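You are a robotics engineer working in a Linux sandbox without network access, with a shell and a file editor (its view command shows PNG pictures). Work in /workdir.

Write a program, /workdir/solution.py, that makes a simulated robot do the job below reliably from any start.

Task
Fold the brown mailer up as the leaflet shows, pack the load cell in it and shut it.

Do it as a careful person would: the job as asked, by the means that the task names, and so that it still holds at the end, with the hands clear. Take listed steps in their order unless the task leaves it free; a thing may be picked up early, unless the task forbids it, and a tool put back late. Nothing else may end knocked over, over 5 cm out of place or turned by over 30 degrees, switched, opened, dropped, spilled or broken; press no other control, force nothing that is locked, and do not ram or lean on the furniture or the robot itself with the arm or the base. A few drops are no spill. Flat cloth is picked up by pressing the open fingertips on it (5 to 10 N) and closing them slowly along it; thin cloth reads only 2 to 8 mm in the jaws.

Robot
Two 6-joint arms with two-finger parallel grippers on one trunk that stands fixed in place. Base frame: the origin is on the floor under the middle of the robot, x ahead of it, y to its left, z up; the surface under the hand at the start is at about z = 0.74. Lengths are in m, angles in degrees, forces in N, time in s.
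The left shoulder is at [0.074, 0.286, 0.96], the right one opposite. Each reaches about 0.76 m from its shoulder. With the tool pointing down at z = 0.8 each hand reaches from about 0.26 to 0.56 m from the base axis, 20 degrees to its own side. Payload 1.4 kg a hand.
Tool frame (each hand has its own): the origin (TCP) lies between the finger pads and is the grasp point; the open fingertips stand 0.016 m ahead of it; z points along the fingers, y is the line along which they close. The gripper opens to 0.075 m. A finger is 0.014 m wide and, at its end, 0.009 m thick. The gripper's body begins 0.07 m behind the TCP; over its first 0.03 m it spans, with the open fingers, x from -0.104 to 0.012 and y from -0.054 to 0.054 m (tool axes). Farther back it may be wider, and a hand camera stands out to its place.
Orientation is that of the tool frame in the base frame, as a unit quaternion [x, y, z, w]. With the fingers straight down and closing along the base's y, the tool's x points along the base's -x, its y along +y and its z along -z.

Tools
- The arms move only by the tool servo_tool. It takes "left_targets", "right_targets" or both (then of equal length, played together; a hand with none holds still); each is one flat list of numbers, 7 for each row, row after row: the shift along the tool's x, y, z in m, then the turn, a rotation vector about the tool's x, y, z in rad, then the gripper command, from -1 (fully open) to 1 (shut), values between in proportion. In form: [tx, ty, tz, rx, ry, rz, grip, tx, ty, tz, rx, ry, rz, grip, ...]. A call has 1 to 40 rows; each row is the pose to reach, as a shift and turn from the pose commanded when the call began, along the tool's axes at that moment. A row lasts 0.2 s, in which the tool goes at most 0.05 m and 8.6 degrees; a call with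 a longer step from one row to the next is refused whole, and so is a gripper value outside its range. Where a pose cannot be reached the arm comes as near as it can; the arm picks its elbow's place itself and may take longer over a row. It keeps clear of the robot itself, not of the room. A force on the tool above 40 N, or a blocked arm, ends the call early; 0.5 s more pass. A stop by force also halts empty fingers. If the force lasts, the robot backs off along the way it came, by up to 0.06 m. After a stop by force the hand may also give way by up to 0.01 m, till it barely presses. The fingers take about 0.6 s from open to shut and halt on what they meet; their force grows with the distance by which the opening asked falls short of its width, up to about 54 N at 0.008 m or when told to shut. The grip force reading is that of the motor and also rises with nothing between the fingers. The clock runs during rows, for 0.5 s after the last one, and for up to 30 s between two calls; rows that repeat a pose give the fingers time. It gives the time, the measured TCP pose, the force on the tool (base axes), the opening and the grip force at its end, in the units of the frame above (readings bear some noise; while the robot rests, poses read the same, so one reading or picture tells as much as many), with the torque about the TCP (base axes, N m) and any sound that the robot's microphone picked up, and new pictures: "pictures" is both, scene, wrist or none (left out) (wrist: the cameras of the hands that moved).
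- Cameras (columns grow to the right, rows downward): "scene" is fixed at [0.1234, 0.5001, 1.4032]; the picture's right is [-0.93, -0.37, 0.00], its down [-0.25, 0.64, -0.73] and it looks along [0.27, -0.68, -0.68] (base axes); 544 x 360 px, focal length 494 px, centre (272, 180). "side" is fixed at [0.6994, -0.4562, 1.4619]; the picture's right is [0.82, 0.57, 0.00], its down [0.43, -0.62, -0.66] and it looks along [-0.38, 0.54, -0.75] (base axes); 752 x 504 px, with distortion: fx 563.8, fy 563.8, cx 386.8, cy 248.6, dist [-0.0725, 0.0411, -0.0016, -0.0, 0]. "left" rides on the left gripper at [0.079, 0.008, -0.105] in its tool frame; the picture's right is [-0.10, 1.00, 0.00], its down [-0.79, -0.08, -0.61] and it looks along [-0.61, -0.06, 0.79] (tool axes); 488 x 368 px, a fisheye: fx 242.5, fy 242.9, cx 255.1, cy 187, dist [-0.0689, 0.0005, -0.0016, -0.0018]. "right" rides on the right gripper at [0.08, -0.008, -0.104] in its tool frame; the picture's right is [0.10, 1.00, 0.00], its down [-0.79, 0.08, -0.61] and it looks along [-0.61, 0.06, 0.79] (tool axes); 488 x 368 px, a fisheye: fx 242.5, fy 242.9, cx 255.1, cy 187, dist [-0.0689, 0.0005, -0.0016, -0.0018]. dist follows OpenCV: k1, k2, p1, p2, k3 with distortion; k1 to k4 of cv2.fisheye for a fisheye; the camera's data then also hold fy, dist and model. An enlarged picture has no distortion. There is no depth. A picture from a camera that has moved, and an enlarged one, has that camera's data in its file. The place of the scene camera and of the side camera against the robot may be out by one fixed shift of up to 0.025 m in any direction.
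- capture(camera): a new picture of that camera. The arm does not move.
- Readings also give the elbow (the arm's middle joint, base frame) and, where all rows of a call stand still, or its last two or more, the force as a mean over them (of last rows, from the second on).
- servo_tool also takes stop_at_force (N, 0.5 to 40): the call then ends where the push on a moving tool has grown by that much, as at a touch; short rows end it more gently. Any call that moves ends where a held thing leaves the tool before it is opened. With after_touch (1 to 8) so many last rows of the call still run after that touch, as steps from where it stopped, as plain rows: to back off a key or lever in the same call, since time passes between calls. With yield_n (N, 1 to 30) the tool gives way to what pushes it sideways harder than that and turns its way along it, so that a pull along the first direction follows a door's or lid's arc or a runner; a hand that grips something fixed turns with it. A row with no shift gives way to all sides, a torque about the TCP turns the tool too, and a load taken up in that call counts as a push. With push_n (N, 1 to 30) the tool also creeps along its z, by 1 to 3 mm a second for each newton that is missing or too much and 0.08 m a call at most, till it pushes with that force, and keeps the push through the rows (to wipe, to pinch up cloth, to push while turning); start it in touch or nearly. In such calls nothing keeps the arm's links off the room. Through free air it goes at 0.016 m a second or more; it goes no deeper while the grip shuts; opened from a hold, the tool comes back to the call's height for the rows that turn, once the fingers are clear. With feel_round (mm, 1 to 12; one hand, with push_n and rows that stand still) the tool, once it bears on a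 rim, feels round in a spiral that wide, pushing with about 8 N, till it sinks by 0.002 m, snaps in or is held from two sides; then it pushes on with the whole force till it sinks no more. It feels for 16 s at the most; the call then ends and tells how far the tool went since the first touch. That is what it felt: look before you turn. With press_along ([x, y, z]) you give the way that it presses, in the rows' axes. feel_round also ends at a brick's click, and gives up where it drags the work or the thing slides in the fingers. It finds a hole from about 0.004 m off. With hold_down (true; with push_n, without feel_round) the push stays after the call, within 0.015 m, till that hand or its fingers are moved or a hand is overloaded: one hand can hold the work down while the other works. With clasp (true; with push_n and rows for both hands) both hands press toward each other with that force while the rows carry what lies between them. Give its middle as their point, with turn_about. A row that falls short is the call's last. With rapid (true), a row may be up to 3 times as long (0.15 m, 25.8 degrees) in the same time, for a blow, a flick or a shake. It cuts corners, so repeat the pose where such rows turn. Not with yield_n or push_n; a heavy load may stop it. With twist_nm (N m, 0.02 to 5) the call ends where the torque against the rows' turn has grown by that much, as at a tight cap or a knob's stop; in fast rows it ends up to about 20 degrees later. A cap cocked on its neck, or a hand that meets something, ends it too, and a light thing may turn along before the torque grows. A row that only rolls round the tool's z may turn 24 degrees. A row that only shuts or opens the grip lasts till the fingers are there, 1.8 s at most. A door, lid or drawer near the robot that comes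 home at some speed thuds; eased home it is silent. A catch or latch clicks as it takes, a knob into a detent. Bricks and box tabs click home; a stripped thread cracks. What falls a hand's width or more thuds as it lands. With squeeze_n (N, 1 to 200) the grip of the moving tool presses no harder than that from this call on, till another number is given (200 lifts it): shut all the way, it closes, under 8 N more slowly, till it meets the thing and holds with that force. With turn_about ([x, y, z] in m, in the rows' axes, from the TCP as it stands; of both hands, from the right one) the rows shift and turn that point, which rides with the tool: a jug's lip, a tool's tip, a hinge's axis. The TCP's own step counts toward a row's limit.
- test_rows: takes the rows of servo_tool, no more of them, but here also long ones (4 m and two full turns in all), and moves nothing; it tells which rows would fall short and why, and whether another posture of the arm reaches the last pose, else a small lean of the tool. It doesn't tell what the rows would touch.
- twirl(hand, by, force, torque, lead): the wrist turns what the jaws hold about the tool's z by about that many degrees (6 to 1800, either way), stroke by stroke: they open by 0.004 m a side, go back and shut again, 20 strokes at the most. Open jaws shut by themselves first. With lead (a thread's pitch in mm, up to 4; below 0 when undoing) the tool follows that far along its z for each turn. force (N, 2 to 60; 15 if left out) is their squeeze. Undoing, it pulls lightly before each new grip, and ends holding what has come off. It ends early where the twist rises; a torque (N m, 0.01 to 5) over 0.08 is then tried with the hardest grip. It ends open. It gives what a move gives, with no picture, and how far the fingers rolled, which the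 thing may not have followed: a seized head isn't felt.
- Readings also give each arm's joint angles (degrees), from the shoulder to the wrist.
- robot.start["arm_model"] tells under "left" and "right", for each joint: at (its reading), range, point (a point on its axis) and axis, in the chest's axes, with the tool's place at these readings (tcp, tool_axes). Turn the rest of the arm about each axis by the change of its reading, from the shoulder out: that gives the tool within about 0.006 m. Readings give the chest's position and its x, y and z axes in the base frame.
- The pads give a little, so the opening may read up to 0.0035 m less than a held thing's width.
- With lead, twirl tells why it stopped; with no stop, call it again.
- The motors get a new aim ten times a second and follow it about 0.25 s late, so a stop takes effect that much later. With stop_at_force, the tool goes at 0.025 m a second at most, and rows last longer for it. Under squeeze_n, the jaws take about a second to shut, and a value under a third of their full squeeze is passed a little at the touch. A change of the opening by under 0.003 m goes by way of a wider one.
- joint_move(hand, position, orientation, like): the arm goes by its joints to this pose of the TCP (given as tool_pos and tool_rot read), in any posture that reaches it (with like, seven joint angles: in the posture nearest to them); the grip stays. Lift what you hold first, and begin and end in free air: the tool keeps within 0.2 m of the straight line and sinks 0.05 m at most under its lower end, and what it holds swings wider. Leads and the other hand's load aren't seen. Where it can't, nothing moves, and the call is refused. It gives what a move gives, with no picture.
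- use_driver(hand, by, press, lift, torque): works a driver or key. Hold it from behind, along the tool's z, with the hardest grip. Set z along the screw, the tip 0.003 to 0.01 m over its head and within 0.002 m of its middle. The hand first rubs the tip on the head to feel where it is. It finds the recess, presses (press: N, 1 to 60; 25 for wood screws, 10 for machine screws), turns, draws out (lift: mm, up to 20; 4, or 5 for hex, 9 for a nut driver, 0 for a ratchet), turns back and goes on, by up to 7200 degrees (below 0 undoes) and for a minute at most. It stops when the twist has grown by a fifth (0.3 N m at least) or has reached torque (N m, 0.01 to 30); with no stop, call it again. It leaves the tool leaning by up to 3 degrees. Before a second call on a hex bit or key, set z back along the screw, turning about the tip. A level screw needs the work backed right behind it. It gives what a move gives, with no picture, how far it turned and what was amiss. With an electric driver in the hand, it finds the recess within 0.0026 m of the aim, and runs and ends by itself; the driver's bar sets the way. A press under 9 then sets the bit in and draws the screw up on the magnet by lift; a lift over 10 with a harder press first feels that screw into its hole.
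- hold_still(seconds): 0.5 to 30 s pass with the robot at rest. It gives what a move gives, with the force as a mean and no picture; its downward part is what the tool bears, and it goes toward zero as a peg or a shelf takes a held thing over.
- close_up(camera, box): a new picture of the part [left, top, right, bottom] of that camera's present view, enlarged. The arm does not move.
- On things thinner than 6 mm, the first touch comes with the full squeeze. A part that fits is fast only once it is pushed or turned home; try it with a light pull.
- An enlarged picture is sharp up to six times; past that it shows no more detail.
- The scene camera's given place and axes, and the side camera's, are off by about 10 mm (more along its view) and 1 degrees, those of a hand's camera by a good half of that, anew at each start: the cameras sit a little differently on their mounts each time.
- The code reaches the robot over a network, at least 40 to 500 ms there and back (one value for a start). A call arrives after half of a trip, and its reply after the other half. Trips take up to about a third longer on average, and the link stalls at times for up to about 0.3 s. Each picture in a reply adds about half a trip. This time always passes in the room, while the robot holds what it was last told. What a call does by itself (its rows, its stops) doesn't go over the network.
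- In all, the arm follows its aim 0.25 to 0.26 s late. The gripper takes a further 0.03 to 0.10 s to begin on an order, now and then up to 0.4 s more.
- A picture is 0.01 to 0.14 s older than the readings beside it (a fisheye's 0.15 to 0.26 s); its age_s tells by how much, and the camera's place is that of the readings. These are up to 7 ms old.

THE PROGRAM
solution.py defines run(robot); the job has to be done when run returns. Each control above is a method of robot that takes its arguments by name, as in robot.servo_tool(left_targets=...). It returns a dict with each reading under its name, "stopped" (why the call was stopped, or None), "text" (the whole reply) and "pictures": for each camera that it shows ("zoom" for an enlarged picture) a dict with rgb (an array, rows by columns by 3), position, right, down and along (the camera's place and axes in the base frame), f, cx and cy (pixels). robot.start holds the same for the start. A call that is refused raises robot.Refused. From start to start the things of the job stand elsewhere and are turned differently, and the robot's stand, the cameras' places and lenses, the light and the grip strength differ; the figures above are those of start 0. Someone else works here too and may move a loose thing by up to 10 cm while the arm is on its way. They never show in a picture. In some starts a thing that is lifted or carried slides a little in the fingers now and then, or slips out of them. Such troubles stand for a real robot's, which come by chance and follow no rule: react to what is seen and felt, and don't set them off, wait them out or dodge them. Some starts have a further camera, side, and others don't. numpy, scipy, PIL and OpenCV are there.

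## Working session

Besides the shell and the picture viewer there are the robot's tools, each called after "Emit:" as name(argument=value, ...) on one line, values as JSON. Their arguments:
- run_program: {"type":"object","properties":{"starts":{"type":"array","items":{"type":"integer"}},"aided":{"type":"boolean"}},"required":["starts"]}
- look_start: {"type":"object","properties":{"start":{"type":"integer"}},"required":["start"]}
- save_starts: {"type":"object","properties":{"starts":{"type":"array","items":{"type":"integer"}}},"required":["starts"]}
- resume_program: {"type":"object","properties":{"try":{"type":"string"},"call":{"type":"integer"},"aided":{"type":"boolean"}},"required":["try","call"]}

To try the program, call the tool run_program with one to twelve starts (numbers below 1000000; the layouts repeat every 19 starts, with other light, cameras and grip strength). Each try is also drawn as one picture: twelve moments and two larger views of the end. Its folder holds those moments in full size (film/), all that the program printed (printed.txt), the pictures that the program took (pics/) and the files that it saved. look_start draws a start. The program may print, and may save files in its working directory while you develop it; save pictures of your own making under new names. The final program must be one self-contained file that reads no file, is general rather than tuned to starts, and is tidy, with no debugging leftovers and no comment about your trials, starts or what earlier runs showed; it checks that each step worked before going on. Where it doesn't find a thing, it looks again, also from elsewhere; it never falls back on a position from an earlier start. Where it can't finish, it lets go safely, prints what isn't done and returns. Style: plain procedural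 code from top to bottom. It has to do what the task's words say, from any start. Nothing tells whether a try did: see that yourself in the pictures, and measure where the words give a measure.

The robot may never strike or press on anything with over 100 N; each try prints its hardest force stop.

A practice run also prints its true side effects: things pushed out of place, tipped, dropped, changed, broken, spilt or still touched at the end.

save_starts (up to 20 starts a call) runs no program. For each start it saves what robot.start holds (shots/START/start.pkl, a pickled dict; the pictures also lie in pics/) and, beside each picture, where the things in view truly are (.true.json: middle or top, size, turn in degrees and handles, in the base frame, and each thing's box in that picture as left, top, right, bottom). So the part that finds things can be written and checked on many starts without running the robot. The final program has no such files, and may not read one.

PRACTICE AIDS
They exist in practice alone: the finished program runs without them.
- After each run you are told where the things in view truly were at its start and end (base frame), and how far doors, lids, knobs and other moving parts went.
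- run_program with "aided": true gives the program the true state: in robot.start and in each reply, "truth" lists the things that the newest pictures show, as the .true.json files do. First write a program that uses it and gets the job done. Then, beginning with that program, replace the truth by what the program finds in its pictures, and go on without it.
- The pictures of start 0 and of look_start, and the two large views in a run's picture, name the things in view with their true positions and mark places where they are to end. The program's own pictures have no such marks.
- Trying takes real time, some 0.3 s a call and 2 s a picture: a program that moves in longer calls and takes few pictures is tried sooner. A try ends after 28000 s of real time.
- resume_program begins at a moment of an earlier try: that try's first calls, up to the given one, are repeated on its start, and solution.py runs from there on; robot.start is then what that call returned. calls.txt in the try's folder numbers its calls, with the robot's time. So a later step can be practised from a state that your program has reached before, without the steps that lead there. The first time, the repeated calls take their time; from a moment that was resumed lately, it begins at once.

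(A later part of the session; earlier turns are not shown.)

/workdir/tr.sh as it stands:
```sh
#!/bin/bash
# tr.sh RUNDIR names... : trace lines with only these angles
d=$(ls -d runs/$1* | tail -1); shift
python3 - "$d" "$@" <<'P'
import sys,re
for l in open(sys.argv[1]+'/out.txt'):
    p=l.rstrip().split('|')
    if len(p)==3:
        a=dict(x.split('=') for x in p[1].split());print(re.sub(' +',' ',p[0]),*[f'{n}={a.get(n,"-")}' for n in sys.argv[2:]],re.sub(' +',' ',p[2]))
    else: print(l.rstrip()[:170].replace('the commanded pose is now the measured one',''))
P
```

```bash
cd /workdir && ./tr.sh 079_start10 front back lid flap wingL wingR | sed -n '/== 12/,/>> 405/p'; ./tr.sh 079_start3 front back lid flap wingL wingR | sed -n '/== 12/,/>> 409/p' | tail -16
```

```text
== 12 shut the lid call 336 t 664.1
  339 look l [432 106 -89] [  7.3 -11.7  -1.6] front=88/87 back=85/85 q 0.94
 342 shut_lid:1770 l[-116 52 101] g43.7  front=87 back=85 lid=- flap=- wingL=- wingR=-  [425 118 741] -87.0 0
 344 shut_lid:1770 l[-46 50 86] g43.7  front=87 back=85 lid=- flap=- wingL=- wingR=-  [425 118 741] -87.0 0
 346 shut_lid:1770 l[-45 50 88] g2.3  front=87 back=85 lid=- flap=- wingL=- wingR=-  [425 118 741] -87.0 0
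 348 shut_lid:1770 l[-46 50 87] g2.3  front=87 back=85 lid=- flap=- wingL=- wingR=-  [425 118 741] -87.0 0
  350 look r [432 109 -88] [ 7.  -8.9 -1.5] front=87/87 back=84/85 q 0.94
 353 shut_lid:1770 r[123 73 101] g0.0  front=- back=85 lid=- flap=- wingL=- wingR=-  [425 118 741] -87.0 0
 355 shut_lid:1770 r[48 50 87] g38.4  front=- back=85 lid=- flap=- wingL=- wingR=134  [424 118 741] -87.0 0
 357 shut_lid:1770 r[32 42 91] g19.9  front=- back=85 lid=- flap=- wingL=- wingR=154  [424 118 741] -87.0 0
 359 shut_lid:1770 r[41 46 92] g5.1  front=- back=85 lid=- flap=- wingL=- wingR=172  [421 117 741] -88.0 0
 361 shut_lid:1770 l[-42 48 88] g2.4  front=- back=85 lid=- flap=- wingL=- wingR=172  [421 117 741] -88.0 0
 363 shut_lid:1770 l[-43 49 88] g44.0  front=- back=85 lid=- flap=- wingL=- wingR=172  [422 115 741] -88.0 0
 365 shut_lid:1770 l[-122 51 136] g44.0  front=87 back=85 lid=- flap=- wingL=- wingR=172  [422 115 741] -89.0 0
 367 shut_lid:1770 r[44 48 89] g5.1  front=87 back=85 lid=- flap=- wingL=- wingR=172  [423 114 741] -89.0 0
  369 look l [431 103 -91] [  7.9 -11.2  -1.8] front=86/87 back=85/85 lid=2/1 wingR=170/172 q 0.96
 372 shut_lid:1770 l[-124 72 99] g0.0  front=- back=85 lid=- flap=- wingL=- wingR=172  [423 114 741] -89.0 0
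 374 shut_lid:1770 l[-45 49 91] g38.3  front=- back=85 lid=- flap=- wingL=138 wingR=172  [422 112 741] -88.0 0
 376 shut_lid:1770 l[-31 40 90] g20.2  front=- back=85 lid=- flap=- wingL=152 wingR=172  [422 112 741] -89.0 0
 378 shut_lid:1770 l[-41 46 92] g5.4  front=- back=85 lid=- flap=- wingL=172 wingR=172  [421 112 741] -88.0 0
 380 shut_lid:1770 l[-41 46 92] g5.4  front=- back=85 lid=- flap=- wingL=172 wingR=172  [421 112 741] -88.0 0
 382 shut_lid:1770 l[-48 30 91] g52.4  front=- back=85 lid=- flap=- wingL=98 wingR=172  [421 112 741] -88.0 0
 384 shut_lid:1770 l[-116 30 94] g52.4  front=- back=85 lid=- flap=- wingL=98 wingR=172  [421 112 741] -88.0 0
 386 shut_lid:1770 l[-146 29 139] g52.4  front=87 back=85 lid=- flap=- wingL=98 wingR=172  [421 112 741] -88.0 0
  388 look l [429 100 -90] [  7.8 -11.6  -1.5] front=85/87 back=85/85 wingL=94/98 q 0.97
 391 shut_lid:1772 l[-10 78 170] g0.0  front=87 back=85 lid=- flap=- wingL=98 wingR=172  [421 112 741] -88.0 0
 393 shut_lid:1772 l[-11 57 163] g0.0 r[43 50 89] g5.1  front=87 back=85 lid=4 flap=13 wingL=98 wingR=172  [422 106 741] -89.0 0
 395 shut_lid:1772 l[-11 54 165] g9.6 r[43 48 89] g5.1  front=87 back=85 lid=5 flap=16 wingL=98 wingR=172  [420 105 742] -88.0 0
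 397 shut_lid:1772 l[-11 53 166] g19.9 r[44 47 89] g5.2  front=87 back=85 lid=5 flap=18 wingL=98 wingR=172  [419 104 742] -87.0 0
 399 shut_lid:1772 l[-11 55 166] g29.7 r[44 46 89] g5.2  front=87 back=85 lid=5 flap=19 wingL=98 wingR=172  [418 104 742] -86.0 0
 401 shut_lid:1772 l[ -9 64 162] g44.0 r[43 45 89] g5.2  front=87 back=86 lid=5 flap=17 wingL=98 wingR=172  [418 104 741] -86.0 0
 403 shut_lid:1772 l[ -8 67 161] g44.3 r[43 45 89] g5.2  front=87 back=86 lid=4 flap=16 wingL=98 wingR=172  [417 104 741] -87.0 0
 405 shut_lid:1772 l[ -7 69 160] g41.4 r[43 44 89] g5.1  front=87 back=86 lid=3 flap=15 wingL=98 wingR=172  [417 104 741] -87.0 0
>> 405 Trying to shut the lid: the tuck flap did not bend.
 380 shut_lid:1770 l[-34 45 90] g18.0  front=- back=84 lid=- flap=- wingL=151 wingR=172  [423 108 741] -88.0 0
 382 shut_lid:1770 l[-41 48 91] g4.7  front=- back=84 lid=- flap=- wingL=172 wingR=172  [421 108 741] -87.0 0
 384 shut_lid:1770 l[-41 48 91] g4.7  front=- back=84 lid=- flap=- wingL=172 wingR=172  [421 108 741] -87.0 0
 386 shut_lid:1770 l[-45 31 92] g52.2  front=- back=84 lid=- flap=- wingL=96 wingR=172  [421 108 741] -87.0 0
 388 shut_lid:1770 l[-117 31 95] g52.2  front=- back=84 lid=- flap=- wingL=96 wingR=172  [421 108 741] -87.0 0
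 390 shut_lid:1770 l[-148 31 137] g52.2  front=88 back=84 lid=- flap=- wingL=96 wingR=172  [421 108 741] -87.0 0
  392 look l [431  89 -89] [ 10.1 -18.6  -2. ] front=86/88 back=85/84 wingL=96/96 q 0.93
 395 shut_lid:1772 l[-11 84 170] g0.0  front=88 back=84 lid=- flap=- wingL=96 wingR=172  [421 108 741] -87.0 0
 397 shut_lid:1772 l[ -9 61 164] g0.0 r[41 52 86] g6.4  front=88 back=84 lid=3 flap=9 wingL=96 wingR=172  [420 104 741] -86.0 0
 399 shut_lid:1772 l[ -9 59 166] g9.4 r[42 50 85] g6.5  front=88 back=84 lid=4 flap=12 wingL=96 wingR=172  [418 102 741] -85.0 0
 401 shut_lid:1772 l[ -9 58 167] g19.4 r[42 49 85] g6.8  front=88 back=84 lid=4 flap=15 wingL=96 wingR=172  [416 101 741] -83.0 0
 403 shut_lid:1772 l[ -9 57 167] g30.0 r[42 48 85] g7.1  front=88 back=84 lid=5 flap=17 wingL=96 wingR=172  [414 99 741] -82.0 0
 405 shut_lid:1772 l[ -8 64 162] g43.2 r[42 47 85] g7.1  front=88 back=84 lid=4 flap=17 wingL=96 wingR=172  [414 99 741] -81.0 0
 407 shut_lid:1772 l[ -7 68 162] g43.4 r[43 47 85] g7.0  front=88 back=84 lid=3 flap=16 wingL=96 wingR=172  [413 99 741] -82.0 0
 409 shut_lid:1772 l[ -6 72 162] g41.9 r[43 46 85] g6.5  front=88 back=84 lid=- flap=14 wingL=96 wingR=172  [413 99 741] -83.0 0
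>> 409 Trying to shut the lid: the tuck flap did not bend.
```

```bash
cd /workdir && cat crop.py lg.py; ls runs/079_start10 | head -100 | tr '\n' ' '
```

```text
# crop.py RUN.START x0 y0 x1 y1 cols n1 n2 ... -> /tmp/s.jpg
import cv2,numpy as np,sys,glob
d=glob.glob('/workdir/runs/%03d_start%s'%(int(sys.argv[1].split('.')[0]),(sys.argv[1].split('.')+['*'])[1]))[0]
x0,y0,x1,y1,cols=map(int,sys.argv[2:7]);ims=[]
for f in sys.argv[7:]:
    im=cv2.imread(f'{d}/tr{int(f):03d}.jpg')[y0:y1,x0:x1]; im=cv2.resize(im,(360,int(360*(y1-y0)/(x1-x0))),interpolation=cv2.INTER_CUBIC); im=(255*(im/255.)**.7).astype(np.uint8)
    cv2.putText(im,str(f),(4,16),0,0.6,(0,255,255),1); ims.append(im)
while len(ims)%cols: ims.append(ims[0]*0)
cv2.imwrite('/tmp/s.jpg',np.vstack([np.hstack(ims[i:i+cols]) for i in range(0,len(ims),cols)]))
# lg.py RUN a b : fingertips in the believed mailer frame, force from aim - reading
import sys,glob,pickle
for f in 'p1 p2 p3 p4'.split(): exec(open(f'/workdir/src/{f}.py').read())
np.set_printoptions(suppress=True,linewidth=200,precision=0)
d=glob.glob('/workdir/runs/%03d_start%s'%(int(sys.argv[1].split('.')[0]),(sys.argv[1].split('.')+['*'])[1]))[0];LOG=pickle.load(open(d+'/log.pkl','rb'));a,b=map(int,sys.argv[2:4])
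last={}
for i,e in enumerate(LOG[:-1]):
    n,stack,r,aim=e[:4]
    if not a<=n<=b or 'left_tool_pos' not in r: continue
    if len(e)>4: S.update(e[4])
    else: S.update([l[3] for l in pickle.load(open(d+'/looks.pkl','rb')) if l[0]>n][0])
    S['reply']=r;out=[];aim=LOG[i+1][3]
    for h in HANDS:
        q=inverse(h,reading(h))[0];p=fingertips(h)
        tau=STIFFNESS*np.radians(inverse(h,aim[h])[0]-q);J=jacobian(h,q,END);W=np.diag(1/np.sqrt(STIFFNESS))
        F=S['mailer'][:3,:3].T@np.linalg.lstsq(W@J.T,W@tau,rcond=None)[0]
        if h not in last or norm(p-last[h][0])>.8 or abs(opening(h)-last[h][1])>.5: out.append(f'{h[0]} {p} g{opening(h):.1f} F{F}')
        last[h]=(p,opening(h))
    print(n,stack[-1:][0][:14] if stack else '',*out)
calls.txt film film.png log.pkl look058.jpg look067.jpg look076.jpg look085.jpg look088.jpg look098.jpg look101.jpg look124.jpg look127.jpg look137.jpg look140.jpg look150.jpg look153.jpg look160.jpg look170.jpg look172.jpg look182.jpg look192.jpg look194.jpg look204.jpg look206.jpg look216.jpg look268.jpg look271.jpg look279.jpg look295.jpg look301.jpg look320.jpg look336.jpg look339.jpg look350.jpg look369.jpg look388.jpg look416.jpg look419.jpg look436.jpg look439.jpg look456.jpg look459.jpg looks.pkl marks.pkl out.txt pics printed.txt solution.py tr230.jpg tr232.jpg tr234.jpg tr237.jpg tr239.jpg tr241.jpg tr243.jpg tr245.jpg tr247.jpg tr249.jpg tr251.jpg tr253.jpg tr255.jpg tr257.jpg tr259.jpg tr261.jpg tr263.jpg tr342.jpg tr344.jpg tr346.jpg tr348.jpg tr353.jpg tr355.jpg tr357.jpg tr359.jpg tr361.jpg tr363.jpg tr365.jpg tr367.jpg tr372.jpg tr374.jpg tr376.jpg tr378.jpg tr380.jpg tr382.jpg tr384.jpg tr386.jpg tr391.jpg tr393.jpg tr395.jpg tr397.jpg tr399.jpg tr401.jpg tr403.jpg tr405.jpg tr422.jpg tr424.jpg tr426.jpg tr428.jpg tr442.jpg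 tr444.jpg 
```

```bash
cd /workdir && python3 lg.py 79.10 388 406; python3 crop.py 79.10 90 80 290 280 4 391 393 395 397 399 401 403 405
```

```text
389 fold_flap l [-11.  76. 213.] g0.0 F[ 0.  0. -0.] r [36. 51. 89.] g5.1 F[ 1.  1. -6.]
390 fold_flap l [-10.  78. 170.] g0.0 F[ 0.  0. -1.]
392 fold_flap l [-11.  57. 163.] g0.0 F[-0. -3.  1.] r [43. 50. 89.] g5.1 F[ 3.  1. -5.]
394 fold_flap l [-11.  54. 165.] g9.6 F[ 1. -5.  0.] r [43. 48. 89.] g5.1 F[ 3.  2. -6.]
396 fold_flap l [-11.  53. 166.] g19.9 F[ 2. -5. -1.] r [44. 47. 89.] g5.2 F[ 2.  2. -6.]
398 fold_flap l [-11.  55. 166.] g29.7 F[ 2. -4. -4.] r [44. 46. 89.] g5.2 F[ 2.  2. -6.]
400 fold_flap l [ -9.  64. 162.] g44.0 F[ 2. -3. -5.] r [43. 45. 89.] g5.2 F[ 3.  1. -6.]
402 fold_flap l [ -8.  67. 161.] g44.3 F[ 3. -1. -9.]
404 fold_flap l [ -7.  69. 160.] g41.4 F[  4.   1. -12.]
406 stand_back l [ -7.  80. 167.] g60.9 F[ 0. -1. -1.]
```

View /tmp/s.jpg

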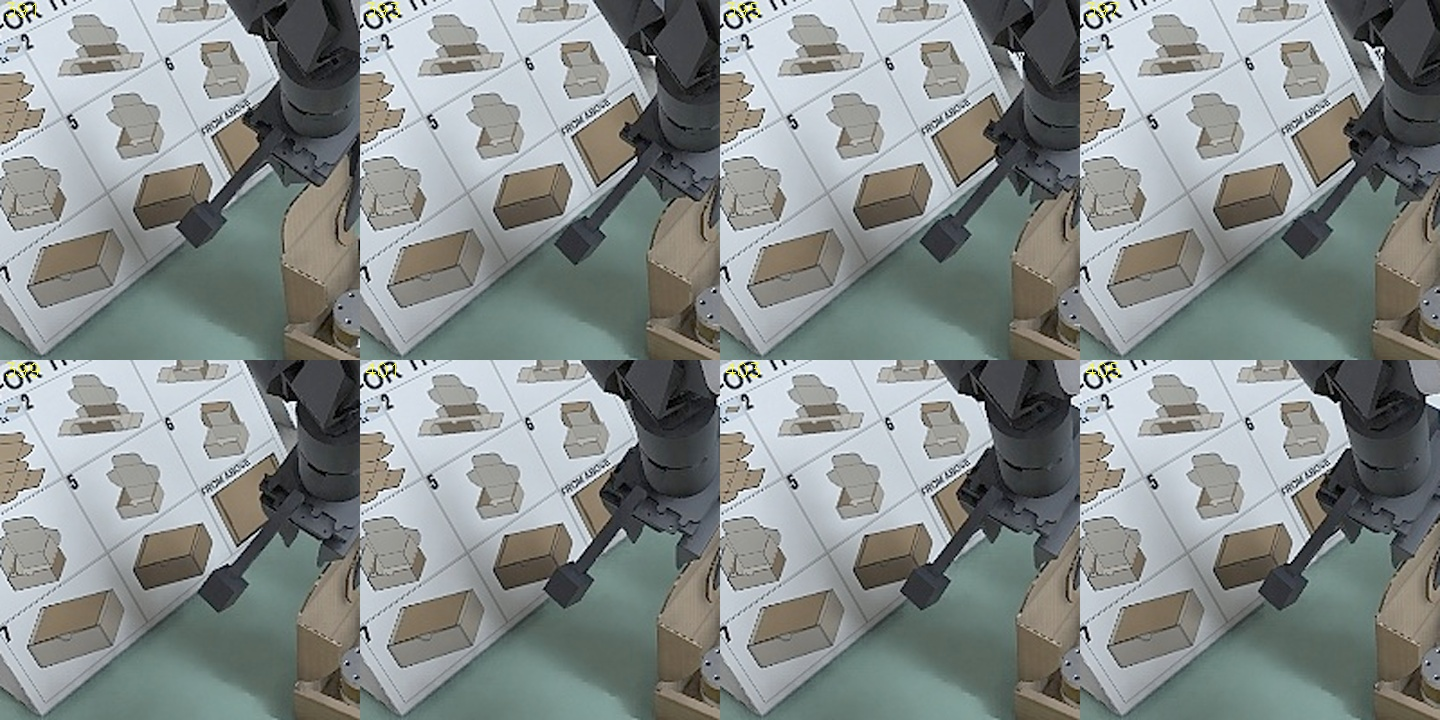

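```bash
cd /workdir && python3 crop.py 79.10 220 110 400 300 4 386 391 393 395 397 399 401 405
```

```text
(no output)
```

View /tmp/s.jpg

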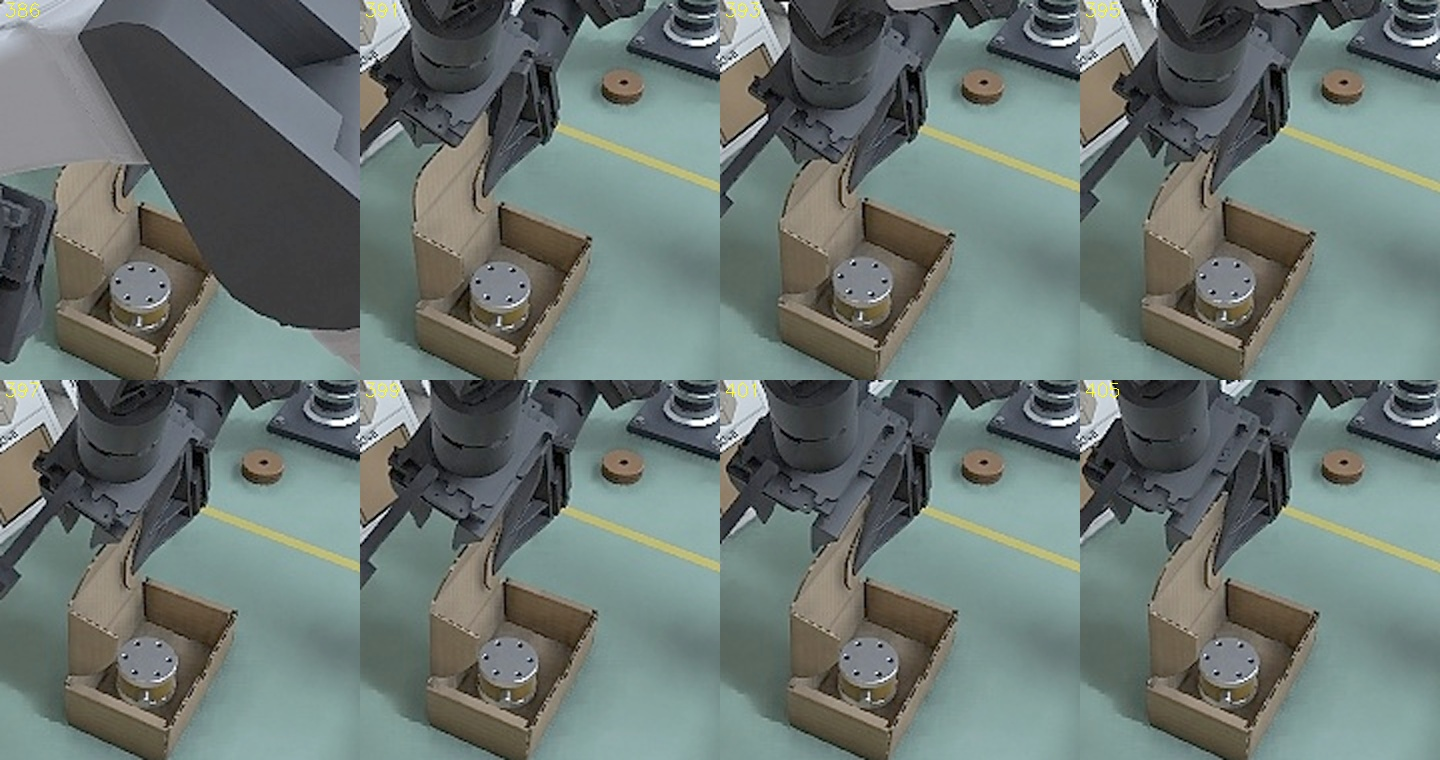

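```bash
cd /workdir && sed -n '/^def fold_flap/,/^def shut_lid/p' src_073/p4.py; grep -l "flap=[0-9][0-9][0-9]" runs/*/out.txt | tr '\n' ' '
```

```text
def fold_flap(clamp):
    """Break the flap's crease with the wrist, curl it over, and keep it so between the left hand's fingers."""
    angles = dict(S['angles'])
    now = max(angles['flap'], 0)
    if now < 25:
        k = flap_key(angles, now, 36)
        travel('left', vary(k, (-110, 0, 25)))
        move('left', vary(k, (-70, 0, 12)), hold=1)
        move('left', k, step=10, hold=1)
        pinch_shut('left', k, 'tuck flap', 50)
        move('left', *[flap_key(angles, angle) for angle in (30, 45, 60, 75)], turn=4, hold=3)
        move('left', flap_key(angles, 55), flap_key(angles, 40), turn=5, hold=1)
        k = flap_key(angles, 40, 36)
        move('left', k, squeeze_n=200)
        move('left', backed(k, 50), backed(k, 50, 20), step=15)
        expect(18, flap=43)
        look('left', 5)
        angles, now = dict(S['angles']), S['angles']['flap']
        if now < 25:
            raise Trouble('the tuck flap did not bend')

    def curled(angle, gap, force, forwards, off=0):
        return curl_key('flap', angles, -5, flap_turn(forwards), 34, angle, gap, force, off)

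    start = curled(now, 0, 0, 20, 12)
    travel('left', vary(start, 45 * Z))
    move('left', start, step=15, hold=1)
    for stage in ((now + 8, 10, 3, 20), (55, 30, 5.5, 15), (70, 44, 6, 10), (90, 44, 6, 8), (105, 42, 6, 5)):
        if stage[0] > now:
            k = curled(*stage)
            move_both({'left': k, 'right': vary(clamp, push=np.array([0, -0.6 * k['push'][1], -7]))},
                      step=10, hold=1)
    move_both({'left': vee_key({**angles, 'flap': 108}, 0, 26, 0), 'right': vary(clamp, push=-7 * Z)},
              step=8, turn=4, hold=2, squeeze_n=30)
    expect(30, flap=60)


def shut_lid():
runs/061_start10/out.txt runs/079_start3/out.txt 
```

```bash
cd /workdir && grep -l "flap=[5-9][0-9]" runs/*/out.txt | tr '\n' ' '; ./tr.sh 079_start3 back lid flap wingL wingR | sed -n '/>> 409/,$p' | grep -v "1770" ; python3 lg.py 79.3 436 497 | grep fold_flap
```

```text
runs/061_start10/out.txt runs/062_start10/out.txt runs/063_start10/out.txt runs/073_start10/out.txt runs/073_start12/out.txt runs/078_start0/out.txt runs/079_start3/out.txt >> 409 Trying to shut the lid: the tuck flap did not bend.
  420 look l [425  84 -86] [ 10.3 -19.4  -1.6] front=86/88 back=85/84 flap=18/5 wingR=103/104 q 0.90
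  423 look r [425  88 -86] [ 10.  -14.8  -1.7] front=87/88 back=85/84 q 0.92
  436 look l [421  93 -89] [ 10.  -18.9  -2. ] front=87/-99 back=83/83 lid=-4/-2 wingR=169/172 q 0.95
 439 shut_lid:1772 l[-13 97 167] g0.1  back=82 lid=- flap=5 wingL=96 wingR=172  [411 112 741] -87.0 0
 441 shut_lid:1772 l[-12 74 163] g0.1 r[48 61 89] g2.8  back=81 lid=- flap=19 wingL=96 wingR=172  [413 113 741] -88.0 0
 443 shut_lid:1772 l[-12 70 164] g9.8 r[48 61 89] g2.8  back=81 lid=- flap=29 wingL=96 wingR=172  [412 113 741] -87.0 0
 445 shut_lid:1772 l[-13 68 164] g19.7 r[48 60 89] g2.8  back=81 lid=- flap=34 wingL=96 wingR=172  [411 112 741] -87.0 0
 447 shut_lid:1772 l[-13 68 163] g29.3 r[48 60 89] g2.8  back=81 lid=- flap=38 wingL=96 wingR=172  [410 112 741] -86.0 0
 449 shut_lid:1772 l[-13 73 162] g43.2 r[47 59 89] g3.4  back=81 lid=- flap=45 wingL=96 wingR=172  [410 112 741] -86.0 0
 451 shut_lid:1772 l[-12 71 156] g43.3 r[47 58 89] g3.4  back=81 lid=- flap=60 wingL=96 wingR=172  [410 112 741] -86.0 0
 453 shut_lid:1772 l[-12 67 138] g41.9 r[46 57 89] g3.1  back=81 lid=- flap=106 wingL=96 wingR=172  [409 112 741] -87.0 0
>> 453 Trying to shut the lid: the tuck flap did not bend.
  464 look l [420  94 -86] [  9.3 -18.6  -2.4] front=87/88 back=80/80 flap=56/55 wingR=103/104 q 0.94
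  467 look r [421  99 -87] [ 10.1 -14.   -2.9] front=86/88 back=81/80 q 0.96
  480 look l [416 101 -91] [  9.7 -18.4  -2. ] front=86/-99 back=79/79 lid=-2/-1 wingR=170/172 q 0.93
 483 shut_lid:1772 l[-10 103 164] g0.0  back=79 lid=- flap=55 wingL=96 wingR=172  [406 119 742] -89.0 1
 485 shut_lid:1772 l[-11 67 156] g0.0 r[47 67 88] g4.4  back=79 lid=- flap=56 wingL=96 wingR=172  [410 120 742] -92.0 1
 487 shut_lid:1772 l[-10 61 156] g9.7 r[47 67 88] g4.4  back=79 lid=- flap=70 wingL=96 wingR=172  [408 119 742] -90.0 1
 489 shut_lid:1772 l[ -7 43 153] g20.7 r[47 67 88] g4.4  back=79 lid=- flap=62 wingL=96 wingR=172  [408 118 743] -90.0 2
 491 shut_lid:1772 l[ -6 39 148] g30.6 r[47 67 88] g4.4  back=79 lid=- flap=69 wingL=96 wingR=172  [408 118 743] -90.0 2
 493 shut_lid:1772 l[ -4 46 141] g43.8 r[47 67 88] g4.4  back=79 lid=- flap=63 wingL=96 wingR=172  [408 118 742] -90.0 1
 495 shut_lid:1772 l[ -5 53 134] g43.8 r[47 66 88] g4.4  back=79 lid=- flap=55 wingL=96 wingR=172  [408 118 741] -90.0 0
 497 shut_lid:1772 l[ -7 57 118] g42.4 r[47 65 88] g4.4  back=79 lid=- flap=55 wingL=96 wingR=172  [408 118 741] -90.0 0
>> 497 Trying to shut the lid: the tuck flap did not bend.
  508 look l [420 100 -91] [ 10.2 -18.8  -1.9] front=86/87 back=79/79 flap=56/55 wingR=103/104 q 0.95
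  511 look r [420 104 -91] [ 10.3 -14.8  -1.7] front=88/87 back=79/79 q 0.98
>> 520 Trying to shut the lid: the right wing did not fold.
FAILED 12
437 fold_flap l [-13.  93. 207.] g0.1 F[ 0.  0. -0.] r [48. 59. 89.] g2.9 F[ 1.  1. -6.]
438 fold_flap l [-13.  97. 167.] g0.1 F[ 1.  1. -1.]
440 fold_flap l [-12.  74. 163.] g0.1 F[ 0. -3.  1.] r [48. 61. 89.] g2.8 F[ 1.  1. -6.]
442 fold_flap l [-12.  70. 164.] g9.8 F[ 1. -4.  0.]
444 fold_flap l [-13.  68. 164.] g19.7 F[ 2. -5. -1.] r [48. 60. 89.] g2.8 F[ 1.  2. -6.]
446 fold_flap l [-13.  68. 163.] g29.3 F[ 2. -5. -3.]
448 fold_flap l [-13.  73. 162.] g43.2 F[ 3. -3. -6.] r [47. 59. 89.] g3.4 F[ 1.  1. -6.]
450 fold_flap l [-12.  71. 156.] g43.3 F[ 3. -1. -8.]
452 fold_flap l [-12.  67. 138.] g41.9 F[ 2. -0. -6.] r [46. 57. 89.] g3.1 F[ 1. -1. -6.]
481 fold_flap l [ -8. 102. 207.] g0.0 F[-0.  0. -0.] r [45. 65. 88.] g4.4 F[ 0.  1. -6.]
482 fold_flap l [-10. 103. 164.] g0.0 F[ 0.  0. -1.]
484 fold_flap l [-11.  67. 156.] g0.0 F[ 0. -1.  0.] r [47. 67. 88.] g4.4 F[ 2.  1. -6.]
486 fold_flap l [-10.  61. 156.] g9.7 F[ 0. -2. -0.]
488 fold_flap l [ -7.  43. 153.] g20.7 F[ 1. -1. -2.]
490 fold_flap l [ -6.  39. 148.] g30.6 F[ 1. -1. -2.]
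492 fold_flap l [ -4.  46. 141.] g43.8 F[-0. -0. -1.]
494 fold_flap l [ -5.  53. 134.] g43.8 F[ 0. -0. -3.] r [47. 66. 88.] g4.4 F[ 2. -0. -6.]
496 fold_flap l [ -7.  57. 118.] g42.4 F[ 0.  0. -0.] r [47. 65. 88.] g4.4 F[ 2. -1. -6.]
```

```bash
cd /workdir && ./tr.sh 079_start5 front back lid outerL topL innerL | sed -n '/== 9/,/>> 404/p' | cut -c1-175
```

```text
== 9 roll the left side wall over call 213 t 470.0
  215 look r [434 212 -90] [-2.8 -0.9 -0.6] front=87/87 back=68/67 q 1.00
  225 look l [437 211 -89] [-2.2 -4.3 -1.2] front=86/88 back=66/67 q 0.93
  ! 234 ['tuck_side'] stopped stopped in row 5 (left hand): the held thing left the tool; 
 239 seat_with_lid_drawn:1605 r[ 30 -43 41] g2.2  front=87 back=67 lid=- outerL=90 topL=70 innerL=107  [443 214 742] -89.0 1
 241 seat_with_lid_drawn:1605 r[ 29 -45 39] g22.5  front=56 back=67 lid=- outerL=89 topL=71 innerL=107  [455 216 744] -85.0 3
 243 seat_with_lid_drawn:1605 r[ 82 -48 169] g22.5  front=56 back=67 lid=- outerL=89 topL=71 innerL=106  [455 216 741] -85.0 0
 246 seat_with_lid_drawn:1607 r[116 80 95] g44.4  front=56 back=67 lid=- outerL=89 topL=71 innerL=106  [455 216 741] -85.0 0
 248 seat_with_lid_drawn:1607 r[58 99 91] g44.2  front=56 back=68 lid=- outerL=91 topL=69 innerL=108  [462 234 741] -77.0 0
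 250 seat_with_lid_drawn:1607 r[ 59 101 91] g0.0  front=56 back=71 lid=- outerL=91 topL=69 innerL=108  [462 235 742] -77.0 1
>> 250 Trying to roll the left side wall over: the right hand missed the lid.
  265 look r [400 271 -71] [-0.3 -2.5 -0.5] front=52/52 back=73/75 outerL=52/-99 topL=51/-99 innerL=65/63 q 0.71 0.35 0.26 0.98
  272 look l [398 277 -71] [-2.4 -2.1 -0.7] front=89/88 back=72/73 q 0.96
  ! 276 ['tuck_side'] stopped stopped in row 7 (left hand): the held thing left the tool; 
 283 seat_with_lid_drawn:1605 r[ 35 -43 39] g2.6  front=88 back=72 lid=- outerL=89 topL=71 innerL=104  [403 278 742] -70.0 1
 285 seat_with_lid_drawn:1605 r[ 35 -43 38] g22.5  front=73 back=72 lid=- outerL=89 topL=71 innerL=104  [404 279 742] -69.0 1
 287 seat_with_lid_drawn:1605 r[ 89 -46 168] g22.5  front=56 back=72 lid=- outerL=89 topL=71 innerL=104  [404 279 742] -69.0 1
 290 seat_with_lid_drawn:1607 r[117 71 97] g44.3  front=56 back=72 lid=- outerL=89 topL=71 innerL=104  [404 279 742] -69.0 0
 292 seat_with_lid_drawn:1607 r[46 70 87] g44.3  front=56 back=72 lid=- outerL=89 topL=71 innerL=104  [404 279 742] -69.0 0
 294 seat_with_lid_drawn:1607 r[46 66 89] g2.4  front=55 back=76 lid=6 outerL=91 topL=68 innerL=111  [406 282 742] -76.0 0
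  ! 295 ['seat_with_lid_drawn'] stopped stopped in row 5 (left hand): the held thing left the tool; 
 299 seat_with_lid_drawn:1609 r[ 40 48 100] g2.3  front=56 back=92 lid=6 outerL=90 topL=73 innerL=107  [411 278 749] -72.0 6
 301 seat_with_lid_drawn:1610 l[-67 0 15] g11.5  front=56 back=92 lid=6 outerL=90 topL=72 innerL=108  [413 276 749] -71.0 6
 303 seat_with_lid_drawn:1610 l[-67 -1 14] g11.4  front=56 back=92 lid=6 outerL=90 topL=72 innerL=108  [413 276 749] -71.0 6
 305 seat_with_lid_drawn:1610 l[-64 -4 14] g15.0  front=56 back=92 lid=5 outerL=90 topL=75 innerL=105  [413 272 749] -70.0 6
 307 seat_with_lid_drawn:1610 l[-63 -5 13] g16.9  front=56 back=92 lid=5 outerL=90 topL=76 innerL=104  [413 270 749] -69.0 6
 309 seat_with_lid_drawn:1610 l[-63 -6 13] g19.0  front=56 back=92 lid=5 outerL=90 topL=77 innerL=103  [413 269 749] -69.0 6
 311 seat_with_lid_drawn:1610 l[-64 -6 13] g22.0  front=56 back=92 lid=5 outerL=90 topL=78 innerL=102  [413 269 748] -69.0 5
 313 seat_with_lid_drawn:1610 l[-63 -10 6] g10.2  front=56 back=92 lid=4 outerL=90 topL=77 innerL=103  [409 270 748] -70.0 5
 315 seat_with_lid_drawn:1610 l[-62 -13 7] g14.6  front=56 back=92 lid=4 outerL=90 topL=78 innerL=102  [409 269 747] -69.0 5
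 317 seat_with_lid_drawn:1610 l[-63 -13 7] g16.9  front=56 back=92 lid=4 outerL=91 topL=78 innerL=102  [409 269 746] -69.0 4
 319 seat_with_lid_drawn:1610 l[-64 -14 8] g20.0  front=56 back=92 lid=4 outerL=91 topL=77 innerL=103  [410 269 745] -69.0 3
 321 seat_with_lid_drawn:1610 l[-65 -11 7] g9.3  front=56 back=92 lid=3 outerL=90 topL=76 innerL=104  [406 272 745] -71.0 3
 323 seat_with_lid_drawn:1611 r[46 47 88] g2.0  front=56 back=90 lid=- outerL=90 topL=76 innerL=105  [404 278 742] -71.0 0
 325 seat_with_lid_drawn:1611 r[46 51 90] g43.8  front=56 back=90 lid=- outerL=90 topL=76 innerL=105  [404 278 742] -71.0 0
 327 seat_with_lid_drawn:1611 r[123 49 134] g43.8  front=56 back=90 lid=- outerL=90 topL=76 innerL=105  [404 278 742] -71.0 0
  332 look l [400 276 -73] [-2.2 -2.8 -0.6] front=58/56 back=88/-99 outerL=89/-99 topL=82/75 innerL=97/104 q 0.91
== 10 roll the right side wall over call 332 t 669.9
  335 look l [401 277 -73] [-0.5 -1.7 -0.7] front=56/56 back=91/89 q 0.92
  342 look r [408 284 -73] [-4.   1.8 -1. ] front=86/86 back=88/89 q 0.85
  ! 354 ['seat_tab'] heard click
  362 look r [411 282 -73] [-0.9 -1.3 -1.1] front=85/86 back=87/87 outerR=88/90 topR=82/79 innerR=98/100 q 0.80 0.83
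== 11 pack the load cell call 362 t 743.8
  370 look r [415 279 -73] [ 3.6 -3.1 -1.1] front=76/78 back=87/87 q 0.73 0.89
  370 disc False [-42. -42.] 0.00 [-233.6  277.1]
  372 disc True [ 1. -2.] 0.85 [-10.3  -9.8]
  375 disc True [-11.   4.] 0.53 [-21.3  -5.8]
  386 look r [415 272 -71] [ 3.2 -3.9 -1.1] front=76/77 back=86/87 q 0.74 0.92
  386 disc False [-23. -15.] 0.14 [-23.  -23.6]
>> 386 Trying to pack the load cell: the load cell is not in the tray.
  396 look r [414 272 -71] [ 2.2 -3.5 -1. ] front=75/77 back=87/87 q 0.72 0.93
  396 disc False [-23. -18.] 0.18 [-24.  -26.2]
  398 disc False [-22. -21.] 0.18 [-22.7 -18.9]
  400 disc False [-17.  20.] 0.00 [ 240. -158.]
  402 disc False [-27. -27.] 0.00 [  84. -297.]
  404 disc True [17.  6.] 0.53 [ 330. -172.]
>> 404 Trying to pack the load cell: the right hand cannot reach.
```

```bash
cd /workdir && ./tr.sh 079_start7 front back lid outerL topL innerL | sed -n '/== 9/,/>> 358/p' | grep -v "out of reach" | cut -c1-175
```

```text
== 9 roll the left side wall over call 247 t 536.4
  249 look r [425 189 -88] [ 5.5 12.1  0.6] front=88/88 back=67/66 q 0.94
  259 look l [427 189 -88] [ 4.6 10.   0.9] front=88/89 back=67/66 q 0.89
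  ! 268 ['tuck_side'] stopped stopped in row 5 (left hand): the held thing left the tool; 
 273 seat_with_lid_drawn:1605 r[ 30 -43 40] g2.3  front=88 back=67 lid=- outerL=90 topL=70 innerL=108  [423 180 742] -89.0 1
 275 seat_with_lid_drawn:1605 r[ 30 -43 39] g22.0  front=72 back=67 lid=- outerL=89 topL=70 innerL=107  [427 180 742] -88.0 0
 277 seat_with_lid_drawn:1605 r[ 82 -47 170] g22.0  front=72 back=67 lid=- outerL=89 topL=70 innerL=107  [427 180 741] -88.0 0
 280 seat_with_lid_drawn:1607 r[116 81 97] g44.4  front=72 back=67 lid=- outerL=89 topL=70 innerL=107  [427 180 741] -88.0 0
 282 seat_with_lid_drawn:1607 r[46 79 84] g44.4  front=72 back=67 lid=- outerL=89 topL=70 innerL=107  [427 180 741] -88.0 0
 284 seat_with_lid_drawn:1607 r[46 80 84] g2.1  front=72 back=67 lid=- outerL=89 topL=70 innerL=107  [421 179 742] -89.0 1
 286 seat_with_lid_drawn:1609 r[47 44 89] g2.1  front=56 back=84 lid=8 outerL=90 topL=70 innerL=106  [419 179 742] -90.0 0
 288 seat_with_lid_drawn:1610 l[-71 -2 14] g8.6  front=56 back=84 lid=8 outerL=90 topL=70 innerL=110  [419 179 742] -90.0 0
 290 seat_with_lid_drawn:1610 l[-71 -3 13] g8.6  front=56 back=84 lid=8 outerL=90 topL=71 innerL=110  [418 179 742] -90.0 0
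 292 seat_with_lid_drawn:1610 l[-66 -6 13] g10.2  front=56 back=85 lid=9 outerL=90 topL=74 innerL=106  [419 174 742] -87.0 0
 294 seat_with_lid_drawn:1610 l[-67 -6 12] g12.5  front=56 back=85 lid=8 outerL=90 topL=76 innerL=104  [419 174 742] -87.0 0
 296 seat_with_lid_drawn:1610 l[-69 -7 12] g16.1  front=56 back=85 lid=8 outerL=90 topL=78 innerL=102  [418 174 742] -87.0 0
  ! 297 ['seat_tab'] heard click
 298 seat_with_lid_drawn:1610 l[-70 -7 12] g18.9  front=56 back=85 lid=8 outerL=90 topL=79 innerL=101  [418 174 742] -87.0 0
 300 seat_with_lid_drawn:1610 l[-70 -7 8] g9.2  front=56 back=85 lid=8 outerL=90 topL=79 innerL=101  [419 177 742] -89.0 0
 302 seat_with_lid_drawn:1611 r[46 50 90] g2.3  front=56 back=85 lid=- outerL=90 topL=79 innerL=101  [419 178 742] -89.0 0
 304 seat_with_lid_drawn:1611 r[46 50 90] g44.2  front=56 back=85 lid=- outerL=90 topL=79 innerL=101  [419 178 742] -89.0 0
 306 seat_with_lid_drawn:1611 r[124 49 134] g44.2  front=56 back=85 lid=- outerL=90 topL=79 innerL=101  [419 178 742] -89.0 0
  311 look l [423 187 -88] [5.  9.3 1.1] front=58/-99 back=85/-99 outerL=88/89 topL=82/79 innerL=98/100 q 0.94
== 10 roll the right side wall over call 311 t 631.0
  314 look l [424 188 -88] [6.  9.7 1.1] front=57/56 back=86/-99 q 0.95
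  322 look r [439 190 -88] [ 4.5 11.7  1.6] front=87/86 back=85/85 q 0.97
  ! 328 ['tuck_side'] stopped stopped in row 4 (right hand): the held thing left the tool; 
   refused joint_move ['close_side', 'seat_tab', 'set_aim'] it found no way there; nothing moved
   refused joint_move ['close_side', 'seat_tab', 'set_aim'] it found no way there; nothing moved
   refused joint_move ['close_side', 'seat_tab', 'set_aim'] it found no way there; nothing moved
   refused joint_move ['close_side', 'seat_tab', 'set_aim'] it found no way there; nothing moved
   refused joint_move ['close_side', 'seat_tab', 'set_aim'] it found no way there; nothing moved
   refused joint_move ['close_side', 'seat_tab', 'set_aim'] it found no way there; nothing moved
   refused joint_move ['close_side', 'seat_tab', 'set_aim'] it found no way there; nothing moved
  349 look r [434 189 -89] [ 6.9 11.   1.4] front=87/87 back=85/85 outerR=52/-99 topR=54/54 innerR=67/64 q 0.98
  351 look r [432 190 -88] [ 5.3 12.1  1.5] front=87/87 back=84/85 q 0.98
>> 358 Trying to roll the right side wall over: the right inner wall did not come down.
```

```bash
cd /workdir && python3 lg.py 79.7 312 350; grep "out of reach" runs/079_start7/out.txt | cut -c1-200 | head -3; python3 - <<'E'
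import pickle
L=pickle.load(open('/workdir/runs/079_start7/log.pkl','rb'))
for e in L:
    if e[0] in (334,338): print({k:v for k,v in e[2].items() if 'reach' in k or 'joint' in k or 'elbow' in k})
E
```

```text
312 park l [-39. -31. 173.] g74.9 F[ 0.  0. -0.] r [ 542. -161.  250.] g74.8 F[ 0. -0.  0.]
313 snapshot l [-37. -34. 171.] g74.9 F[ 0. -0.  1.]
315 grip_wall l [-68. -79. 114.] g30.0 F[-1. -1.  1.] r [ 542. -163.  250.] g74.8 F[ 0. -0.  0.]
316 grip_wall l [-54. -72.  64.] g30.0 F[ 1.  1. -2.]
317 grip_wall l [-31. -64.  37.] g30.0 F[ 2.  1. -3.]
318 pinch_shut l [-31. -62.  37.] g2.4 F[ 1.  0. -1.]
319 hold_front l [-33. -25.  40.] g2.9 F[ 0. -1. -8.]
320 hold_front l [-31. -35.  41.] g2.4 F[-1. -1. -2.]
321 snapshot r [ 79. -25. 145.] g74.8 F[-0.  0. -1.]
323 lift_side l [-29. -50.  41.] g2.4 F[-1. -1. -2.] r [194. -11. 128.] g0.0 F[ 1. -0.  1.]
324 lift_side r [156. -13.  41.] g0.0 F[-1.  1. -1.]
325 lift_side r [94. -8. 79.] g0.0 F[-0.  0.  1.]
326 tuck_side r [65.  3. 21.] g49.8 F[-1.  1. -5.]
327 tuck_side r [58. -4. 15.] g37.5 F[-0.  1. -2.]
328 tuck_side l [-29. -48.  42.] g2.4 F[-0. -1. -2.] r [72. -2. 15.] g13.0 F[-0.  1. -0.]
329 set_aim l [-30. -50.  41.] g2.4 F[-0. -1. -2.] r [70. -3. 15.] g13.0 F[-0.  1. -0.]
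330 set_aim r [71. -1. 15.] g13.1 F[-0.  0. -0.]
331 tuck_side r [70. -1. 15.] g13.0 F[-0.  1. -0.]
332 seat_tab r [72. -1. 15.] g8.6 F[-0.  1. -0.]
333 seat_tab r [72. -3. 14.] g8.6 F[-0.  0. -5.]
334 seat_tab l [-31. -50.  41.] g2.5 F[ 0. -1. -3.] r [72. -4. 15.] g9.4 F[0. 0. 0.]
335 seat_tab
336 seat_tab
337 seat_tab
338 seat_tab
339 set_aim r [71. -5. 14.] g8.5 F[ 0.  0. -8.]
340 seat_tab
341 seat_tab
342 seat_tab
343 seat_tab r [71. -5. 13.] g8.5 F[ 0.  1. -3.]
344 leave_side l [-30. -53.  41.] g2.5 F[ 0. -1. -3.] r [76. -8. 11.] g60.2 F[-0. -1.  2.]
345 leave_side l [-29. -55.  41.] g2.5 F[ 0. -0. -3.] r [ 80. -28.  33.] g60.2 F[ 3. -3. 11.]
346 leave_side r [117. -47.  95.] g60.2 F[ 3. -3. 10.]
347 snapshot r [ 89. -35. 103.] g75.1 F[ 0. -1.  9.]
348 set_aim r [ 79. -24. 140.] g75.1 F[ 0. -1.  1.]
350 snapshot l [-30. -50.  41.] g2.4 F[-0. -1. -3.] r [ 79. -25. 138.] g75.1 F[ 0. -0.  1.]
  ! 334 ['seat_tab'] right hand out of reach, approached as far as the arm can row 4 (row 4: the arm would meet the other arm; short by 0.004 m and 4.0 degrees)
  ! 335 ['seat_tab'] right hand out of reach, approached as far as the arm can row 1 (row 1: the arm would meet the other arm; short by 0.005 m and 2.0 degrees)
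  ! 336 ['seat_tab'] right hand out of reach, approached as far as the arm can row 1 (row 1: the arm would meet the other arm; short by 0.005 m and 2.0 degrees)
{'left_joint angles': [-3.1, 28.1, 0.0, 122.0, 31.0, 42.5, -90.1], 'left_elbow': [0.2022, 0.3101, 1.1924], 'right_joint angles': [54.1, 63.1, 0.0, 60.1, 37.5, 120.8, 45.0], 'right_elbow': [0.211, -0.0921, 1.0784], 'right hand out of reach, approached as far as the arm can': 'row 4 (row 4: the arm would meet the other arm; short by 0.004 m and 4.0 degrees)', "right joints allow a turn about the tool's z of": [70.0, 0.0]}
{'left_joint angles': [-3.1, 28.1, 0.0, 122.0, 31.0, 42.6, -90.1], 'left_elbow': [0.2022, 0.3101, 1.1924], 'right_joint angles': [54.1, 63.2, 0.0, 60.1, 37.5, 120.8, 45.0], 'right_elbow': [0.211, -0.0921, 1.0784], 'right hand out of reach, approached as far as the arm can': 'row 1 (row 1: the arm would meet the other arm; short by 0.009 m and 1.0 degrees)', "right joints allow a turn about the tool's z of": [70.0, 0.0]}
```

```bash
cd /workdir && python3 lg.py 79.10 268 295;  python3 lg.py 79.3 291 320
```

```text
269 park l [-49. -26. 174.] g75.0 F[ 0. -0. -0.] r [ 463. -157.  250.] g75.1 F[ 0. -0. -0.]
270 snapshot l [-49. -29. 172.] g75.0 F[ 0. -0.  1.]
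272 grip_wall l [-68. -79. 113.] g30.0 F[-1. -1.  2.]
273 grip_wall l [-53. -73.  64.] g30.0 F[ 1.  1. -2.]
274 grip_wall l [-32. -67.  34.] g30.0 F[ 2.  1. -2.]
275 pinch_shut l [-31. -62.  37.] g2.3 F[ 1.  0. -2.]
276 hold_front l [-29. -27.  40.] g2.2 F[-1. -1. -7.]
277 hold_front l [-30. -40.  41.] g2.3 F[-1. -1. -2.]
278 snapshot r [ 76. -24. 152.] g75.1 F[-1.  0. -1.]
280 lift_side l [-29. -47.  41.] g2.3 F[-1. -1. -2.] r [195. -10. 132.] g0.0 F[-0.  0. -1.]
281 lift_side r [157. -10.  42.] g0.0 F[-1.  0. -1.]
282 lift_side r [94. -7. 80.] g0.0 F[ 0. -0.  1.]
283 tuck_side r [64.  3. 21.] g49.4 F[-1.  1. -5.]
284 tuck_side r [58. -3. 15.] g38.1 F[-1.  1. -2.]
285 tuck_side l [-29. -45.  42.] g2.3 F[-1. -1. -3.] r [71. -2. 16.] g12.9 F[-0.  1. -1.]
286 set_aim l [-29. -46.  41.] g2.3 F[-1. -1. -2.]
287 set_aim r [71. -1. 17.] g12.9 F[-1.  1. -1.]
288 tuck_side
289 seat_tab r [72.  0. 17.] g9.5 F[-1.  1. -1.]
290 seat_tab r [72. -0. 16.] g9.5 F[-0.  0. -3.]
291 leave_side r [70.  2. 18.] g25.9 F[-1.  1. -2.]
292 leave_side r [ 71. -10.  58.] g25.9 F[ 0. -1.  2.]
293 leave_side r [108. -27. 123.] g25.9 F[ 1. -1.  1.]
294 snapshot r [ 73. -24. 152.] g75.1 F[-0.  0. -0.]
292 park l [-35. -25. 155.] g75.2 F[ 0. -0.  0.] r [ 456. -159.  250.] g74.8 F[-0. -0. -0.]
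293 snapshot l [-32. -25. 156.] g75.2 F[ 0. -0.  0.]
295 grip_wall l [-68. -78. 114.] g30.0 F[-0. -1.  1.] r [ 456. -160.  250.] g74.8 F[-0. -0. -0.]
296 grip_wall l [-53. -73.  63.] g30.0 F[-0. -0.  0.]
297 grip_wall l [-32. -68.  32.] g30.0 F[-0.  0.  1.]
298 pinch_shut l [-30. -63.  35.] g2.4 F[-1. -1.  1.]
299 hold_front l [-32. -26.  39.] g1.8 F[-0. -1. -7.]
300 hold_front l [-32. -41.  39.] g2.2 F[-0. -1. -2.]
301 snapshot r [ 78. -35. 148.] g74.8 F[-1.  1. -1.]
303 lift_side l [-27. -47.  39.] g2.2 F[-0. -1. -2.] r [194. -10. 134.] g0.3 F[-0.  0. -1.]
304 lift_side r [155. -14.  41.] g0.3 F[-1.  1. -1.]
305 lift_side r [94. -9. 81.] g0.3 F[-1.  1.  0.]
306 tuck_side r [64.  3. 20.] g49.9 F[-1.  1. -4.]
307 tuck_side r [58. -4. 14.] g37.6 F[-1.  1. -2.]
308 tuck_side l [-28. -46.  39.] g2.2 F[ 0. -1. -2.] r [70. -2. 15.] g16.2 F[-0.  1. -1.]
309 set_aim r [71. -3. 15.] g10.7 F[-0.  1. -1.]
310 set_aim r [70.  1. 17.] g12.7 F[-0.  0. -0.]
311 tuck_side
312 seat_tab r [71.  1. 17.] g8.8 F[-0.  0. -0.]
313 seat_tab r [71. -0. 15.] g8.8 F[-0.  0. -5.]
314 seat_tab r [73. -1. 15.] g12.7 F[-1.  0. -5.]
315 seat_tab r [72.  1. 16.] g9.8 F[-0. -0. -3.]
316 leave_side r [70.  1. 15.] g25.4 F[-0.  0. -1.]
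317 leave_side r [ 71. -11.  58.] g25.4 F[ 0. -1.  2.]
318 leave_side r [108. -29. 123.] g25.4 F[ 0. -0.  1.]
319 snapshot r [ 72. -35. 148.] g74.6 F[ 0.  0. -0.]
```

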